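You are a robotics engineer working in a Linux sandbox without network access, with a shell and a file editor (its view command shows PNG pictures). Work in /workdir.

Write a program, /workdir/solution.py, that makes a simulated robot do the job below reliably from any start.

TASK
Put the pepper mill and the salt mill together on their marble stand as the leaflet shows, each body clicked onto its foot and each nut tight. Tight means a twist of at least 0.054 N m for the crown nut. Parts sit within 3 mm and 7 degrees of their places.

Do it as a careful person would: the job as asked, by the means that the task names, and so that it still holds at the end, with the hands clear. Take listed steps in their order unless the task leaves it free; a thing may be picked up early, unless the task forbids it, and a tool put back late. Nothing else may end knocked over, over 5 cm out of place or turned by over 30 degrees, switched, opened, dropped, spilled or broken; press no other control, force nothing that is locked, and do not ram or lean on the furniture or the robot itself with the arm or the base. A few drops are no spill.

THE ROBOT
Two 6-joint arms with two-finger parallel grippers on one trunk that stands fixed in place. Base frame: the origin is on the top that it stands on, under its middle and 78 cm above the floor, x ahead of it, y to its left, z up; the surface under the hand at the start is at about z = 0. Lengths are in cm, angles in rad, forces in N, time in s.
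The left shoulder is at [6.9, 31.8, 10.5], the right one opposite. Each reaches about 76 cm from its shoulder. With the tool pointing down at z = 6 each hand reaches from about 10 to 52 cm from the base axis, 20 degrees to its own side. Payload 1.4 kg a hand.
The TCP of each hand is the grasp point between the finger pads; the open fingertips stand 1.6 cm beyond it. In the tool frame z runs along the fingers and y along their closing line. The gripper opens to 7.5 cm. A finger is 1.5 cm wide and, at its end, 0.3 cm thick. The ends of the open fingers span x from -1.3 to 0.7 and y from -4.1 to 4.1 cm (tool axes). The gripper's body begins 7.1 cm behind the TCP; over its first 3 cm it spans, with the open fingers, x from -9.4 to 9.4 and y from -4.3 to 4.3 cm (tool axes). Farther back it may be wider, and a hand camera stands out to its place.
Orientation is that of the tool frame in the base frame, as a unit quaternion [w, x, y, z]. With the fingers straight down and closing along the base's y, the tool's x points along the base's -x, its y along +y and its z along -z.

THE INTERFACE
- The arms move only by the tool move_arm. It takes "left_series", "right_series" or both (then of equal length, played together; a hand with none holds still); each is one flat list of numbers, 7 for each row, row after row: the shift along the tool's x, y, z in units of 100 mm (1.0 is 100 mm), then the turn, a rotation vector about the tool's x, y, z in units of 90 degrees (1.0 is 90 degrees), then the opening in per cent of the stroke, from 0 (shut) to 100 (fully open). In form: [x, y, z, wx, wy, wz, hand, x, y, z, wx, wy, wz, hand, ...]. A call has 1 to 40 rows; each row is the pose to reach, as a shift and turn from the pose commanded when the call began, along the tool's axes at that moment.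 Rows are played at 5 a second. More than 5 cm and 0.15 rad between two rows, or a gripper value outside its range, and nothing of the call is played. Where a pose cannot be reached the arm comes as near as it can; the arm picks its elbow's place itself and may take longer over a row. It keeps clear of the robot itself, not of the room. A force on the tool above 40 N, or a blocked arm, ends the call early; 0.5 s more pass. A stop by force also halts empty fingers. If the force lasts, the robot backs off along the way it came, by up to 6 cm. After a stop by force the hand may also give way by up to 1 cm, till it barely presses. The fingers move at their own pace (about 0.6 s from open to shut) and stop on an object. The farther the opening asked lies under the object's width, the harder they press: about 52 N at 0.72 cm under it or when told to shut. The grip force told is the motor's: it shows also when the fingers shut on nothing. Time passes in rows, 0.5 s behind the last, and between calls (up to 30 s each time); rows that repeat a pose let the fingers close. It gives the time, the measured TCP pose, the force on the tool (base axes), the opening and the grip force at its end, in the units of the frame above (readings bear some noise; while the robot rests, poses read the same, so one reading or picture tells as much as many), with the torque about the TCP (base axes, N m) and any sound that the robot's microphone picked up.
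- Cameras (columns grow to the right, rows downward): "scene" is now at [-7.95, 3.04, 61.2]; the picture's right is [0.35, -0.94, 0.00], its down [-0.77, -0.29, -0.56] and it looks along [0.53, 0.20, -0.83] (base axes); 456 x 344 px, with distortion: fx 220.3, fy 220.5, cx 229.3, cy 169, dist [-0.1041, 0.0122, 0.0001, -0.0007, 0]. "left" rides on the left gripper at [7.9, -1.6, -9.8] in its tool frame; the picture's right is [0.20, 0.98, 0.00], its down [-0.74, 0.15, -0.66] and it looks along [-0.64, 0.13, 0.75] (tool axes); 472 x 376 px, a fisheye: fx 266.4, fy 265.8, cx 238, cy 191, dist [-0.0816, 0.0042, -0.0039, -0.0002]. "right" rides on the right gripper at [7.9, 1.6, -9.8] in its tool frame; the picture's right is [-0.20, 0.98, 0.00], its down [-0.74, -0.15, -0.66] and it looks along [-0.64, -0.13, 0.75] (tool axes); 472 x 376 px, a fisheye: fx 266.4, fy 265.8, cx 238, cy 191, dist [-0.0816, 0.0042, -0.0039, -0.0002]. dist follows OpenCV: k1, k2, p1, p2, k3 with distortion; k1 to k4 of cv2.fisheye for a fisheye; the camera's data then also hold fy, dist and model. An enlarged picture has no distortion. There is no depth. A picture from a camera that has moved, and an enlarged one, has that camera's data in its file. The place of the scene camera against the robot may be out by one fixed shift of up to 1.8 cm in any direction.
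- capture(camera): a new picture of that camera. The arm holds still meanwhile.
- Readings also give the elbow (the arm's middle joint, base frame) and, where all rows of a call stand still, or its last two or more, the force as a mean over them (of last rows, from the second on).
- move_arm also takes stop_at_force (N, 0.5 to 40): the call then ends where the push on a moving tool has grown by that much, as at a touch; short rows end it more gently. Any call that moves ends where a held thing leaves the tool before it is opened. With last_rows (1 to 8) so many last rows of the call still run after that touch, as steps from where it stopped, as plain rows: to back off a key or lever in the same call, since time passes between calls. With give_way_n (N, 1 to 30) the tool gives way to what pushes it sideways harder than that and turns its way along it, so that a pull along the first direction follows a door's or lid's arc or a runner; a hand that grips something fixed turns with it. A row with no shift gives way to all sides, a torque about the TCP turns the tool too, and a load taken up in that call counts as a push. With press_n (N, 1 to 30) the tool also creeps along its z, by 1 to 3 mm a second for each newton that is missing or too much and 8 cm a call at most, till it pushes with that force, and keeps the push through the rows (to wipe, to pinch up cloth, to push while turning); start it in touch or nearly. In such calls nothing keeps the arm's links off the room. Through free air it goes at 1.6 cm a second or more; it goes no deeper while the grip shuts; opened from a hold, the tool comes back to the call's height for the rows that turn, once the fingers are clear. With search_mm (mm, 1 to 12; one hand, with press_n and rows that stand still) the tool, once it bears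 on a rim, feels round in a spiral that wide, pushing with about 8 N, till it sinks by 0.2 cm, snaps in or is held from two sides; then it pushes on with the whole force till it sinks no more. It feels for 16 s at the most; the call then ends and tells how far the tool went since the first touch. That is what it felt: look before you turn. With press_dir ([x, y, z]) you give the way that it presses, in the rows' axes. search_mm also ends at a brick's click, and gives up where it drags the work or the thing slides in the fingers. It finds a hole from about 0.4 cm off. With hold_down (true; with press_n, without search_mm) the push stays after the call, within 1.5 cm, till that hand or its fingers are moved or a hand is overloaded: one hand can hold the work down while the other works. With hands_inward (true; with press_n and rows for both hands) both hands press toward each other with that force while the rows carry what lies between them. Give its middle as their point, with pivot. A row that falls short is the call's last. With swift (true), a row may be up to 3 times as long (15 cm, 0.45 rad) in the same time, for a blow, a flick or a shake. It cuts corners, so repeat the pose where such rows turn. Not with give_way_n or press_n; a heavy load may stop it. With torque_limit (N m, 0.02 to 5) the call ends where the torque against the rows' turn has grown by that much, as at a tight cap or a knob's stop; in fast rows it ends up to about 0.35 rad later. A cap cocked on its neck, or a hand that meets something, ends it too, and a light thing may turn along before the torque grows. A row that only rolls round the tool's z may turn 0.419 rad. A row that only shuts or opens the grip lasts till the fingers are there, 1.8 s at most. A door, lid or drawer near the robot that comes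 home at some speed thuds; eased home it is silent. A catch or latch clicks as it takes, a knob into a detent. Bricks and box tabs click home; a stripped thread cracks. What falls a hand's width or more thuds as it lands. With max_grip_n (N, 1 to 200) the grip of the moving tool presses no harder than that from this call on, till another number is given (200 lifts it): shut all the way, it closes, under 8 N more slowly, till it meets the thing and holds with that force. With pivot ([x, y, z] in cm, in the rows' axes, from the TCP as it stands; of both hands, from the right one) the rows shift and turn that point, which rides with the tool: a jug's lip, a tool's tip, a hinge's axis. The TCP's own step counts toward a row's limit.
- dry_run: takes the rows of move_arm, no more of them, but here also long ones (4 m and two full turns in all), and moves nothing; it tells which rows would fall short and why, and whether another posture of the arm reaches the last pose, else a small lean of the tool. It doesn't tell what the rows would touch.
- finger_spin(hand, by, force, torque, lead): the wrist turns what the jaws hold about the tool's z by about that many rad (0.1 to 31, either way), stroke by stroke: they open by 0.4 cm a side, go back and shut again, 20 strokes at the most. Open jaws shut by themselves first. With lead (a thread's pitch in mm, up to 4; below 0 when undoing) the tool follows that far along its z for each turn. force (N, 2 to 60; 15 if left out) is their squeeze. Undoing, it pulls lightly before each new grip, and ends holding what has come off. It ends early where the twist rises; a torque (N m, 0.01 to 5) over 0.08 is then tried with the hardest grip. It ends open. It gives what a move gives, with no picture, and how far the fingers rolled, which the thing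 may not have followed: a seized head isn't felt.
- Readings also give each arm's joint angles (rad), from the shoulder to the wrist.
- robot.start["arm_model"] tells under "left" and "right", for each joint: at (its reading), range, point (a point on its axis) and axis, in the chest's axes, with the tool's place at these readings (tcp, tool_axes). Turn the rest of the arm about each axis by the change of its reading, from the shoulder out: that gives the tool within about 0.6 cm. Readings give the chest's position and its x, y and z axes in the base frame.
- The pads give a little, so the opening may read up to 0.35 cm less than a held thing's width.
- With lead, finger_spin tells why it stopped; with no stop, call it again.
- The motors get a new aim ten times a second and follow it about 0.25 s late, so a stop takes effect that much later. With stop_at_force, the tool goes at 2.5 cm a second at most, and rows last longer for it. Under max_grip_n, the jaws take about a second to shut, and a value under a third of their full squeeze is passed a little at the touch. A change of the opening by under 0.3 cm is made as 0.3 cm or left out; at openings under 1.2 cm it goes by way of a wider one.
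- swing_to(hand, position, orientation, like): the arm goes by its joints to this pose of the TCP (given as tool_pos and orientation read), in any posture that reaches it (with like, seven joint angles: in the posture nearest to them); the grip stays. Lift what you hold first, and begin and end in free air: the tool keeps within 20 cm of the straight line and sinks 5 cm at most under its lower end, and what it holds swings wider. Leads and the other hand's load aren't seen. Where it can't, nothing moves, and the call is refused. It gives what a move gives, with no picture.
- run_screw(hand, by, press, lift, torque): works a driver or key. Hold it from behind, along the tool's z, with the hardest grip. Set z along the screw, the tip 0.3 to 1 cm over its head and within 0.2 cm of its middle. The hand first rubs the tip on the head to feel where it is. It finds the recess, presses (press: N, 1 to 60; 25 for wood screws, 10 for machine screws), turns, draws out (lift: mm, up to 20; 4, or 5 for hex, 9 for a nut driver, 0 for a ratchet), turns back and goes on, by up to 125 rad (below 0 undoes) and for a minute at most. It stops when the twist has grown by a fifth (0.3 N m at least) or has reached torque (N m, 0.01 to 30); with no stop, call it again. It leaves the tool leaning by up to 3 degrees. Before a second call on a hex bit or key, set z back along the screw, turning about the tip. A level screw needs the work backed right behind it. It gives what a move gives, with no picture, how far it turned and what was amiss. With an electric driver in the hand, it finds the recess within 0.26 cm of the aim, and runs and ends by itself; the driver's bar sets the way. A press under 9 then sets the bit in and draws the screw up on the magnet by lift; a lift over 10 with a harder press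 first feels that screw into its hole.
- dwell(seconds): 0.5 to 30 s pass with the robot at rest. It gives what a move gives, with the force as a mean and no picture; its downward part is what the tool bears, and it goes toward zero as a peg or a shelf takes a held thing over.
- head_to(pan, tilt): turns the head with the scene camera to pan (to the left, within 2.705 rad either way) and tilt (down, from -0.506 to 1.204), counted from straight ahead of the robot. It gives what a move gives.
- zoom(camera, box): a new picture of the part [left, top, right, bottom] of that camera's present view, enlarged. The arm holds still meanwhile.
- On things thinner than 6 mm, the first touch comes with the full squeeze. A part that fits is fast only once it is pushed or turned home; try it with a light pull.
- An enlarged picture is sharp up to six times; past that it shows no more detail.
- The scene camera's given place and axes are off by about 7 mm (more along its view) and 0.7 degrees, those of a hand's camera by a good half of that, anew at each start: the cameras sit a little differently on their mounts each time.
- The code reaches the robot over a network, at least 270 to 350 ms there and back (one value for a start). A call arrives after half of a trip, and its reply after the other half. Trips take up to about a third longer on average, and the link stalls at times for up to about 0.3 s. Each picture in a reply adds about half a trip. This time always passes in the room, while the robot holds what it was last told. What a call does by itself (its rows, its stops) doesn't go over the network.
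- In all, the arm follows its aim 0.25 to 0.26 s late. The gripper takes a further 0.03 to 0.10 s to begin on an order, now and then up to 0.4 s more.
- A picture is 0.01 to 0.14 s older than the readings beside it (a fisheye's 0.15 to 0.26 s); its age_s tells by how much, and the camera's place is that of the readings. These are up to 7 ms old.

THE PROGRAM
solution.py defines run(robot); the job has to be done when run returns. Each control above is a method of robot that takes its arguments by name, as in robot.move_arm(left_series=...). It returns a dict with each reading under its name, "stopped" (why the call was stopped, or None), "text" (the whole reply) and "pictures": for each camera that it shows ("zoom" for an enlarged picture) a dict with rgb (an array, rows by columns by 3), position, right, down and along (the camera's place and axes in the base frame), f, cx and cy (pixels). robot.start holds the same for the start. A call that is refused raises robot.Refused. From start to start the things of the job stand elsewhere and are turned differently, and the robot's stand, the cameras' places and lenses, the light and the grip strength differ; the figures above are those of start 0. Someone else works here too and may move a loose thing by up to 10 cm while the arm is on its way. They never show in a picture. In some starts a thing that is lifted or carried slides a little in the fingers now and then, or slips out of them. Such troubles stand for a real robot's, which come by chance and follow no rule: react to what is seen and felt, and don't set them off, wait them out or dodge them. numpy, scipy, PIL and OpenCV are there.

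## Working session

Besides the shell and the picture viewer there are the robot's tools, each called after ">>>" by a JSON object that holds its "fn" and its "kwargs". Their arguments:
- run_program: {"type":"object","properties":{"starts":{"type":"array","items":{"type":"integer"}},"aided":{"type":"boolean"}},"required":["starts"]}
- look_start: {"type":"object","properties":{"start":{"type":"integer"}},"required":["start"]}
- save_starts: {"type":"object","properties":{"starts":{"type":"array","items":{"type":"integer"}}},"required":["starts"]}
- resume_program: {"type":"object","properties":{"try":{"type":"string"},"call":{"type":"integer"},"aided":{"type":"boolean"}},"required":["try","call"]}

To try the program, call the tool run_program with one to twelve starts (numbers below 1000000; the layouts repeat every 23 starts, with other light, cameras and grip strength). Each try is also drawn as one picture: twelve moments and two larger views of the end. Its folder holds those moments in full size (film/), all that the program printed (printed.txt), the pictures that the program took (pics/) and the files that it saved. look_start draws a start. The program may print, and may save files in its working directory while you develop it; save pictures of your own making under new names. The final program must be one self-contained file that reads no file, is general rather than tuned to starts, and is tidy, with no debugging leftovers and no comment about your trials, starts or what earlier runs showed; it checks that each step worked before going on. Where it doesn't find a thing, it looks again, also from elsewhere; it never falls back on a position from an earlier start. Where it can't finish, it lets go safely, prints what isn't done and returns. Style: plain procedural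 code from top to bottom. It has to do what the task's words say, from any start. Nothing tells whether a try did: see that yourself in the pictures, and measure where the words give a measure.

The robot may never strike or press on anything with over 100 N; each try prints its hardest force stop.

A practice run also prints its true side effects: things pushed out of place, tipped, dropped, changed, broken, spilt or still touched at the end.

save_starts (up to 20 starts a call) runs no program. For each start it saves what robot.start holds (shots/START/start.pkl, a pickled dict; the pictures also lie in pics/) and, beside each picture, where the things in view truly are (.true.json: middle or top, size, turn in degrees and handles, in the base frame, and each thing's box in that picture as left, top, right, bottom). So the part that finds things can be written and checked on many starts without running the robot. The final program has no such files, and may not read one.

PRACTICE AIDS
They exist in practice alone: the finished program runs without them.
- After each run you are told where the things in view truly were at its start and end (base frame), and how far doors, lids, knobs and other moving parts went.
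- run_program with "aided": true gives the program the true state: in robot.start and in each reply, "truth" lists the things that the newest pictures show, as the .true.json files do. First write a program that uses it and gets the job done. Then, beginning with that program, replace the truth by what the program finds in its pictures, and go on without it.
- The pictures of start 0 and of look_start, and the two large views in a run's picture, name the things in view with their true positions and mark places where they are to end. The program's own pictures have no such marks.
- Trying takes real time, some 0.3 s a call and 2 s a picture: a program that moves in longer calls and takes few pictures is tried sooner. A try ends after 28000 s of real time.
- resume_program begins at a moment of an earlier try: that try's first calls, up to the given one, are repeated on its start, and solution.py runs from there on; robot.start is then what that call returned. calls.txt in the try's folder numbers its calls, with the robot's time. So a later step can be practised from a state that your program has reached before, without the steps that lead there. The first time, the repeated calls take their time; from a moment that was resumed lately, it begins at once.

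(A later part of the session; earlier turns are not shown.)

```bash
cd /workdir && for s in 0 2 4 6 12 15 21; do echo "=========== $s"; grep -n -m1 -B14 -A6 "PRINT" runs/022_start$s/trace.txt | cut -c1-200; done
```

```text
=========== 0
143-[299 677s] watch body d [ 0.22 -0.15  0.08] L 14.69 off [ 0.15 -0.17] lean [2.3 0.3] tip [0.   0.07] s 0.83 0.59 [1.0, 0.9] | E[ 0.11  0.06 -0.11] y-102 t1 L14.7
144-[302 686s] watch body d [-0.04  0.09 -0.03] L 2.73 off [-0.24  0.04] lean [ 0.2 -0.4] tip  s 0.88 0.53 [0.9, 0.5] | E[-0.02  0.01 -0.07] y-101 t0 L2.8
145-[304 695s] trim [ 0.29 -0.05] -> [ 0.11 -0.04] 2
146-[306 695s] watch body d [-0.04 -0.14  0.05] L 2.78 off [-0.1  -0.11] lean [-0.2 -0.1] tip  s 0.88 0.56 [0.9, 0.4] | E[-0.01 -0.02 -0.02] y-101 t0 L2.8
147-[308 704s] trim [0.15 0.1 ] -> [0.05 0.03] 2
148-[310 704s] watch body d [-0.02  0.04  0.  ] L 2.83 off [-0.01  0.  ] lean [-0.6 -0.3] tip  s 0.9 0.59 [0.9, 0.4] | E[ 0.05 -0.02 -0.07] y-101 t1 L2.8
149-[311 709s] dip 1.53 1.42
150-[313 709s] watch body d [0.02 0.02 0.09] L 1.48 off [-0.07  0.02] lean [ 1.9 -0.6] tip  s 0.89 0.63 [0.9, 0.5] | E[-0.03 -0.02 -0.03] y-101 t2 L1.4
151-[315 714s]    TEXT heard: snap
152-[316 716s] click True [10.2, 18.6, -0.2]
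153-[320 720s] watch body d [-0.    0.04 -0.02] L 1.28 off [-0.    0.04] lean [-0.1 -0.1] tip  s 0.86 0.51 [0.9, 1.0] | E[-0.01  0.03 -0.02] y-102 t0 L1.3
154-[320 720s] #### install pepper head
155-[322 732s] sight head d [-1.01 -0.49 -0.11] z -0.11 s 0.42 off [-0.99 -0.38 -4.16] | E[-0.99 -0.37 -0.16] y-90 t0 L-2.0
156-[322 732s] == picked the pepper head 7.01 heading 2
157:[322 732s] PRINT the pepper head is not where it was; trying again
158-[338 758s] survey 14 shead[-4.2 29.2] phead[ 4.2 29.2] pnut[-16.1  23.7] snut[-16.2  18. ]
159-[340 778s] sight head d [-0.9  -0.62 -0.35] z -0.35 s 0.55 off [-0.86 -0.62 -4.08] | E[-0.87 -0.6  -0.4 ] y-90 t0 L-2.0
160-[342 781s] sight head d [-0.37  0.01 -0.  ] z -0.35 s 0.43 off [-0.24 -0.15  0.28] | E[-1.24 -0.59 -0.4 ] y-90 t0 L-2.0
161-[342 781s] == picked the pepper head 7.01 heading 2
162-[342 781s] PRINT the pepper head is not where it was; trying again
163-[358 808s] survey 14 shead[-4.3 29.2] phead[ 4.3 29.6] pnut[-16.   17.9] snut[-16.   23.6]
=========== 2
76-[176 389s] watch ring d [ 0.07 -0.13  0.01] L 2.55 off [ 0.1 -0.1] lean [0. 0.] tip  s 0.87 0.69 [0.9, 0.8] | E[ 0.   -0.    0.05] y132 t0 L2.5
77-[178 397s] trim [-0.06  0.13] -> [-0.05  0.07] 2
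78-[180 397s] watch ring d [-0.03  0.05 -0.02] L 2.52 off [0.06 0.01] lean [ 0.  -0.2] tip  s 0.9 0.72 [0.9, 0.8] | E[-0.04  0.01  0.02] y132 t0 L2.5
79-[181 402s] dip 1.52 1.4
80-[183 402s] watch ring d [ 0.01 -0.01 -0.06] L 1.04 off [-0.07 -0.06] lean [3.5 1.1] tip  s 0.86 0.59 [0.8, 0.8] | E[ 0.01 -0.04  0.03] y132 t3 L1.0
81-[187 407s] watch ring d [ 0.03 -0.    0.  ] L 0.4 off [ 0.03 -0.  ] lean [-0.3 -0.1] tip  s 0.92 0.63 [0.8, 0.9] | E[-0.08 -0.    0.  ] y132 t0 L0.4
82-[187 407s] #### install salt ring
83-[189 412s] sight ring d [ 0.06 -0.32  0.04] z 0.04 s 0.93 off [-3.19 -1.38 -6.38] | E[-0.06 -0.13  0.04] y-90 t0 L-2.0
84-[191 416s] sight ring d [-0.01  0.12  0.05] z 0.09 s 0.93 off [-1.93 -1.41 -5.78] | E[-0.07 -0.01  0.09] y-90 t0 L-2.0
85-[193 419s] sight ring d [-0.02 -0.01  0.02] z 0.11 s 0.94 off [-1.67 -1.74 -5.92] | E[-0.09 -0.02  0.11] y-90 t0 L-2.0
86-[195 421s] sight ring d [-0.14 -0.02 -0.07] z 0.04 s 0.94 off [-2.2  -1.53 -6.05] | E[-0.23 -0.04  0.04] y-90 t0 L-2.0
87-[198 429s] trim [-1.99 -1.74] -> [-9.28 -1.85] 2
88-[200 436s] dip 13.05 3.96
89-[201 440s] == picked the salt ring 0.0 heading -16
90:[201 440s] PRINT the salt ring was not gripped; trying again
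91-[203 443s] PRINT there is no free way for the hand; trying again
92-[203 443s] PRINT there is no free way for the hand; trying again
93-[203 443s] PRINT there is no free way for the hand; trying again
94-[203 443s] PRINT Stopped: the salt ring could not be fitted. Not done: salt ring, pepper spring, salt spring, pepper body, salt body, pepper head, salt head, pepper nut, salt nut
95-[203 443s] PRINT The hand could not be drawn back: there is no free way for the hand.
96-[203 443s] real 1318 cpu 125
=========== 4
5-[49 122s] sight foot d [ 0.23 -0.07  0.08] z -0.07 s 0.75 off [ 0.35 -0.01 -0.04] | E[-0.3  -0.3   0.17] y-90 t0 L-2.0
6-[50 127s] trim [ 0.36 -0.01] -> [0.12 0.04] 1
7-[52 131s] == picked the pepper foot 4.8 heading 37
8-[52 131s] fit heading -21
9-[55 136s] watch foot d [0.14 0.1  0.33] L 2.92 off [ 0.13 -0.14] lean [ 0.2 -0.8] tip  s 0.87 0.49 [0.9, 0.9] | E[-0.06 -0.06  0.17] y-145 t1 L2.7
10-[58 140s] watch foot d [ 0.07 -0.25  0.02] L 1.57 off [ 0.02 -0.25] lean [-0.2 -0. ] tip  s 0.86 0.55 [0.9, 0.9] | E[-0.19 -0.05  0.12] y-145 t1 L1.4
11-[59 147s] trim [0.11 0.28] -> [-0.01 -0.01] 1
12-[61 147s] watch foot d [-0.14  0.03 -0.04] L 1.51 off [-0.    0.07] lean [-0.2 -0.9] tip  s 0.86 0.55 [0.9, 0.9] | E[-0.1  -0.05  0.16] y-145 t1 L1.3
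13-[62 152s] dip 1.71 1.32
14-[64 152s] watch foot d [ 0.06  0.06 -0.02] L 0.14 off [-0.11  0.05] lean [ 1.4 -0.2] tip  s 0.84 0.48 [0.9, 0.9] | E[-0.08 -0.05  0.09] y-145 t1 L0.0
15-[68 159s] watch foot d [-0.08  0.05  0.11] L 0.11 off [-0.08  0.05] lean [ 0.3 -0. ] tip  s 0.82 0.48 [0.9, 0.9] | E[-0.07 -0.05  0.06] y-146 t0 L0.0
16-[68 159s] #### install salt foot
17-[70 169s] sight foot d [ 1.78 -0.07  0.21] z 0.21 s 0.3 off [ 2.   -0.12 -2.04] | E[-2.66 -4.94  0.16] y-90 t0 L-2.0
18-[70 169s] == picked the salt foot 6.83 heading -11
19:[70 169s] PRINT the salt foot is not where it was; trying again
20-[94 238s] survey 14 pbody[ 4.7 21.6] sbody[  4.7 -15.2] sfoot[-8.1 -9.4] shead[-4.  29.4] phead[ 4.2 29.2] sring[-13.   -5.4] pring[-13.   29.9] sshaft[ -3.5 -15.2] pshaft[ 5.6 13.6] pspring[-10.5 
21-[96 245s] sight foot d [-0.03 -0.08  0.12] z 0.12 s 0.88 off [ 0.1  -0.13 -2.32] | E[0.15 0.04 0.07] y-90 t0 L-2.0
22-[98 248s] sight foot d [ 0.01 -0.16  0.03] z 0.16 s 0.85 off [-0.11 -0.12 -0.01] | E[ 0.16 -0.12  0.11] y-90 t0 L-2.0
23-[99 252s] trim [-0.11 -0.12] -> [-0.03  0.06] 1
24-[101 257s] == picked the salt foot 4.84 heading 52
25-[101 257s] fit heading -28
=========== 6
57-[140 318s] trim [ 0.16 -0.06] -> [-0.03  0.05] 2
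58-[142 318s] watch shaft d [-0.01  0.04  0.01] L 0.94 off [ 0.14 -0.03] lean [-0.3  0.1] tip  s 0.97 0.66 [0.9, 1.0] | E[-0.   -0.02  0.04] y-89 t0 L0.9
59-[143 323s] dip 1.94 1.72
60-[145 323s] watch shaft d [ 0.05 -0.03  0.07] L -0.73 off [-0.06 -0.  ] lean [ 2.5 -0.5] tip  s 0.94 0.6 [0.9, 0.9] | E[-0.06 -0.07  0.07] y-89 t3 L-0.8
61-[149 329s] watch shaft d [-0.01 -0.02  0.02] L -0.78 off [-0.01 -0.02] lean [-0.1 -0.1] tip  s 0.93 0.6 [0.9, 0.9] | E[-0.02 -0.03  0.02] y-89 t0 L-0.8
62-[149 329s] #### install pepper ring
63-[152 343s] sight ring d [-0.24 -0.25  0.21] z 0.21 s 0.92 off [-0.21 -0.2  -2.11] | E[-0.02 -0.01  0.21] y-90 t0 L-2.0
64-[154 345s] sight ring d [ 0.21 -0.12  0.06] z 0.27 s 0.9 off [ 0.13 -0.07 -0.01] | E[ 0.19 -0.13  0.27] y-90 t0 L-2.0
65-[155 350s] trim [ 0.13 -0.07] -> [-0.07 -0.04] 1
66-[157 354s] == picked the pepper ring 3.08 heading 125
67-[157 354s] fit heading -28
68-[158 358s] STOPPED move_arm stopped in row 11 (left hand): the held thing left the tool; the commanded pose is now the measured one
69-[158 358s]    TEXT heard: thud
70-[158 358s]    TEXT stopped in row 11 (left hand): the held thing left the tool; the commanded pose is now the measured one
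71:[159 359s] PRINT the arm was stopped: stopped in row 11 (left hand): the held thing left the tool; the commanded pose is now the measured one; trying again
72-[176 385s] survey 14 pbody[ 3.9 21.4] sbody[  4.5 -15.2] shead[-4.3 29.7] phead[ 3.8 29.3] sring[-13.   -5.6] pring[-8.9 30. ] pspring[-11.2  23.5] sspring[-11.2  17.9] pnut[-16.4  23.5] snut[-16.4
73-[178 422s] sight ring d [ 1.16 -0.74 -0.09] z -0.09 s 0.43 off [ 1.37 -0.77 -2.37] | E[ 1.67 -0.56 -0.39] y-89 t90 L-2.6
74-[178 422s] == picked the pepper ring 5.0 heading -2
75-[178 422s] PRINT the pepper ring is not where it was; trying again
76-[194 447s] survey 14 sbody[  4.5 -15.1] pbody[ 4.1 21.3] shead[-4.3 29.6] phead[ 3.9 29.6] sring[-12.9  -5.3] pring[-8.8 30.1] pspring[-11.1  23.5] sspring[-11.1  17.8] pnut[-16.4  23.4] snut[-16.4
77-[196 484s] sight ring d [ 0.87 -0.76 -0.06] z -0.06 s 0.42 off [ 1.08 -0.83 -2.37] | E[ 1.48 -0.48 -0.36] y-89 t90 L-2.6
=========== 12
5-[49 122s] sight foot d [-0.05  0.13  0.08] z -0.19 s 0.72 off [0.11 0.08 0.04] | E[-1.78 -0.63 -0.23] y-90 t0 L-2.0
6-[51 127s] == picked the pepper foot 4.88 heading -6
7-[51 127s] fit heading -11
8-[54 131s] watch foot d [ 0.27 -0.17  0.42] L 3.15 off [-0.1  -0.24] lean [1.4 0.1] tip  s 0.83 0.53 [0.9, 0.9] | E[-0.17 -0.14  0.3 ] y-94 t0 L2.8
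9-[57 137s] watch foot d [-0.11 -0.19 -0.17] L 1.32 off [-0.19 -0.09] lean [-0.1 -0.7] tip  s 0.83 0.52 [0.9, 0.9] | E[-0.19 -0.11  0.27] y-95 t1 L1.0
10-[59 147s] trim [0.3  0.11] -> [-0.1   0.01] 2
11-[61 147s] watch foot d [-0.05  0.12  0.08] L 1.3 off [0.15 0.13] lean [-0.7 -1. ] tip  s 0.85 0.57 [0.9, 0.9] | E[-0.16 -0.08  0.25] y-95 t2 L1.0
12-[62 153s] dip 1.5 0.99
13-[64 153s] watch foot d [0.11 0.   0.07] L 0.37 off [0.05 0.07] lean [-4.  0.] tip  s 0.77 0.43 [0.9, 0.9] | E[-0.12 -0.04  0.22] y-95 t5 L0.0
14-[65 159s] dip 0.77 0.15
15-[67 159s] watch foot d [-0.04 -0.04 -0.01] L 0.21 off [ 0.02 -0.02] lean [-0.5 -0.1] tip  s 0.77 0.46 [0.8, 0.9] | E[-0.19 -0.12  0.16] y-94 t1 L0.0
16-[68 165s] twirl 0.02
17-[70 165s] watch foot d [-0.    0.06 -0.03] L 0.16 off [-0.04 -0.03] lean [ 0.5 -0.5] tip  s 0.83 0.45 [0.9, 0.9] | E[-0.13 -0.14  0.11] y-94 t0 L0.0
18-[74 172s] watch foot d [-0.09 -0.05  0.26] L 0.26 off [-0.09 -0.05] lean [ 0.8 -0.3] tip  s 0.81 0.5 [0.9, 0.9] | E[-0.18 -0.16  0.21] y-94 t0 L0.0
19:[74 172s] PRINT the pepper foot does not sit in its place; taking it again
20-[78 180s] watch foot d [ 0.03  0.01 -0.07] L 0.19 off [-0.06 -0.04] lean [ 0.6 -0.1] tip  s 0.85 0.45 [0.9, 0.9] | E[-0.15 -0.15  0.14] y-94 t0 L0.0
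21-[82 187s] watch foot d [-0.08 -0.12 -0.02] L 1.12 off [-0.09 -0.07] lean [ 1.  -0.2] tip  s 0.85 0.52 [0.9, 0.9] | E[-0.17 -0.07  0.17] y-94 t0 L0.9
22-[83 195s] trim [0.18 0.09] -> [-0.03  0.1 ] 1
23-[85 195s] watch foot d [0.04 0.08 0.04] L 1.26 off [0.17 0.  ] lean [ 0.4 -0.3] tip  s 0.85 0.54 [0.9, 0.9] | E[-0.23 -0.09  0.21] y-94 t0 L1.0
24-[86 201s] dip 1.46 0.98
25-[88 201s] watch foot d [ 0.15 -0.01  0.09] L 0.36 off [ 0.08 -0.04] lean [-3.1  0.6] tip  s 0.8 0.45 [0.9, 0.9] | E[-0.17 -0.13  0.21] y-93 t4 L0.0
=========== 15
41-[115 254s] trim [0.37 0.06] -> [ 0.05 -0.04] 2
42-[117 254s] watch shaft d [0.12 0.04 0.04] L 0.87 off [0.21 0.08] lean [-2.9 -2.2] tip  s 0.88 0.43 [0.8, 0.9] | E[-0.14 -0.09  0.15] y-78 t3 L0.6
43-[119 260s] trim [ 0.16 -0.03] -> [0.05 0.06] 1
44-[121 260s] watch shaft d [ 0.06  0.07 -0.12] L 0.47 off [0.12 0.01] lean [-0.4 -0.4] tip  s 0.9 0.44 [0.8, 0.9] | E[-0.13 -0.04  0.07] y-78 t0 L0.4
45-[122 264s] dip 1.47 0.82
46-[124 264s] watch shaft d [-0.1   0.    0.04] L -0.3 off [-0.03 -0.01] lean [ 2.1 -0.6] tip  s 0.89 0.43 [0.8, 0.9] | E[-0.18 -0.08  0.09] y-78 t3 L-0.4
47-[125 268s] dip 0.9 0.05
48-[127 268s] watch shaft d [-0.14  0.05 -0.04] L -0.39 off [0.02 0.01] lean [ 3.7 -0.7] tip  s 0.88 0.42 [0.9, 0.9] | E[-0.12 -0.06 -0.  ] y-79 t5 L-0.5
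49-[128 275s] twirl 0.35
50-[130 275s] watch shaft d [ 0.04  0.03 -0.03] L -0.77 off [0.02 0.03] lean [ 0.7 -0.2] tip  s 0.81 0.44 [0.8, 0.8] | E[-0.09  0.    0.03] y-82 t1 L-0.8
51-[134 282s] watch shaft d [ 0.03  0.02 -0.05] L -0.85 off [0.03 0.02] lean [-0.2  0.1] tip  s 0.88 0.45 [0.9, 0.9] | E[ 0.    0.03 -0.05] y-85 t0 L-0.8
52-[134 282s] #### install salt shaft
53-[136 290s] sight shaft d [ 2.07 -0.7  -0.04] z -0.03 s 0.28 off [ 4.53  2.28 -2.28] | E[ 8.27 18.23 -1.32] y-85 t0 L-0.8
54-[136 290s] == picked the salt shaft 3.98 heading 47
55:[136 290s] PRINT the salt shaft is not where it was; trying again
56-[156 352s] survey 14 pbody[ 4. 20.] sbody[  2.7 -14.8] shead[-4.1 27.9] phead[ 3.5 27.2] pring[-12.4  29.1] sring[-13.   -5.1] sshaft[ -4.6 -14.7] pspring[-9.9 23.3] sspring[-10.1  17.9] pnut[-15. 
57-[158 358s] sight shaft d [ 0.15  0.51 -0.11] z -0.1 s 0.93 off [ 3.17 -1.76 -2.53] | E[ 0.36  0.53 -0.14] y-92 t0 L-1.9
58-[160 361s] sight shaft d [ 0.18 -0.13  0.06] z -0.04 s 0.93 off [ 0.44 -0.15  0.29] | E[ 0.6   0.39 -0.08] y-92 t0 L-1.9
59-[162 363s] sight shaft d [0.04 0.03 0.  ] z -0.04 s 0.93 off [-0.02  0.05  0.02] | E[ 0.7   0.39 -0.09] y-92 t0 L-1.9
60-[164 369s] == picked the salt shaft 0.48 heading -39
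61-[164 369s] fit heading -42
=========== 21
89-[220 492s] watch shaft d [-0.12 -0.03  0.1 ] L 0.93 off [0.25 0.04] lean [-0.4  0.5] tip  s 0.56 0.19 [0.9, 0.6] | E[-0.09  0.1  -0.27] y-80 t17 L1.1
90-[221 498s] dip 1.93 1.37
91-[223 498s] watch shaft d [ 0.13 -0.29  0.47] L -0.02 off [ 0.47 -0.22] lean [11.5  2.1] tip  s 0.48 0.16 [0.9, 0.5] | E[ 0.57  0.13 -0.27] y-82 t26 L0.2
92-[226 503s] watch shaft d [-0.06 -0.32 -0.16] L 0.54 off [-0.11 -0.64] lean [1.1 0.2] tip  s 0.51 0.15 [0.9, 0.5] | E[ 0.41 -0.12 -0.16] y-84 t37 L1.4
93-[228 513s] trim [0.2  0.49] -> [ 0.14 -0.01] 2
94-[230 513s] watch shaft d [ 0.18 -0.04 -0.29] L 0.21 off [ 0.12 -0.18] lean [-0.6  1.5] tip  s 0.52 0.16 [0.9, 0.5] | E[ 0.54  0.11 -0.49] y-84 t37 L1.4
95-[233 523s] trim [0.13 0.25] -> [0.01 0.04] 2
96-[235 523s] watch shaft d [-0.06 -0.14  0.06] L 0.76 off [ 0.03 -0.35] lean [-1.7  0.4] tip  s 0.48 0.14 [0.9, 0.5] | E[ 0.32  0.1  -0.44] y-84 t36 L1.9
97-[237 533s] trim [0.08 0.18] -> [0.09 0.05] 2
98-[239 533s] watch shaft d [ 0.24  0.17 -0.02] L 0.76 off [ 0.26 -0.05] lean [-3.2 -0.7] tip  s 0.46 0.12 [0.9, 0.5] | E[ 0.37  0.17 -0.45] y-84 t36 L1.9
99-[242 544s] trim [ 0.04 -0.  ] -> [-0.01  0.11] 2
100-[244 544s] watch shaft d [-0.44 -0.06 -0.12] L 0.61 off [-0.32 -0.33] lean [2.3 0.4] tip  s 0.48 0.14 [0.9, 0.5] | E[ 0.25  0.11 -0.59] y-84 t33 L1.8
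101-[245 550s] trim [0.42 0.18] -> [0.03 0.06] 1
102-[247 550s] watch shaft d [ 0.07  0.06 -0.02] L 0.72 off [ 0.15 -0.16] lean [ 0.6 -0.3] tip  s 0.45 0.12 [0.9, 0.4] | E[ 0.22  0.11 -0.59] y-84 t34 L1.9
103:[247 550s] PRINT the pepper shaft is not seen where it should be; trying again
104-[276 634s] survey 14 pbody[ 4.1 21.1] sbody[  4.4 -15.1] shead[-4.4 29.4] phead[ 4.2 29.5] pring[-13.6  29.5] sring[-13.   -5.5] sshaft[ -3.6 -15.2] pshaft[ 9.9 27.3] pspring[-11.1  23.4] sspring[
105-[278 643s] sight shaft d [-2.04 -0.72 -0.01] z 0.0 s 0.38 off [ 0.82 -2.86 -2.01] | E[ 4.5  15.54  6.07] y101 t94 L-3.3
106-[278 643s] == picked the pepper shaft 4.01 heading -40
107-[278 643s] PRINT the pepper shaft is not where it was; trying again
108-[302 718s] survey 14 pbody[ 4.  21.2] sbody[  4.4 -15.1] shead[-4.5 29.4] phead[ 4.  29.5] sring[-13.   -5.5] pring[-13.6  29.5] sshaft[ -3.6 -15.2] pshaft[-16.4  43.5] pspring[-11.2  23.4] ssprin
109-[304 723s] sight shaft d [-1.    1.33  0.01] z 0.04 s 0.46 off [ 0.41  4.92 -2.12] | E[-20.04  36.9    6.  ] y101 t94 L-3.3
```

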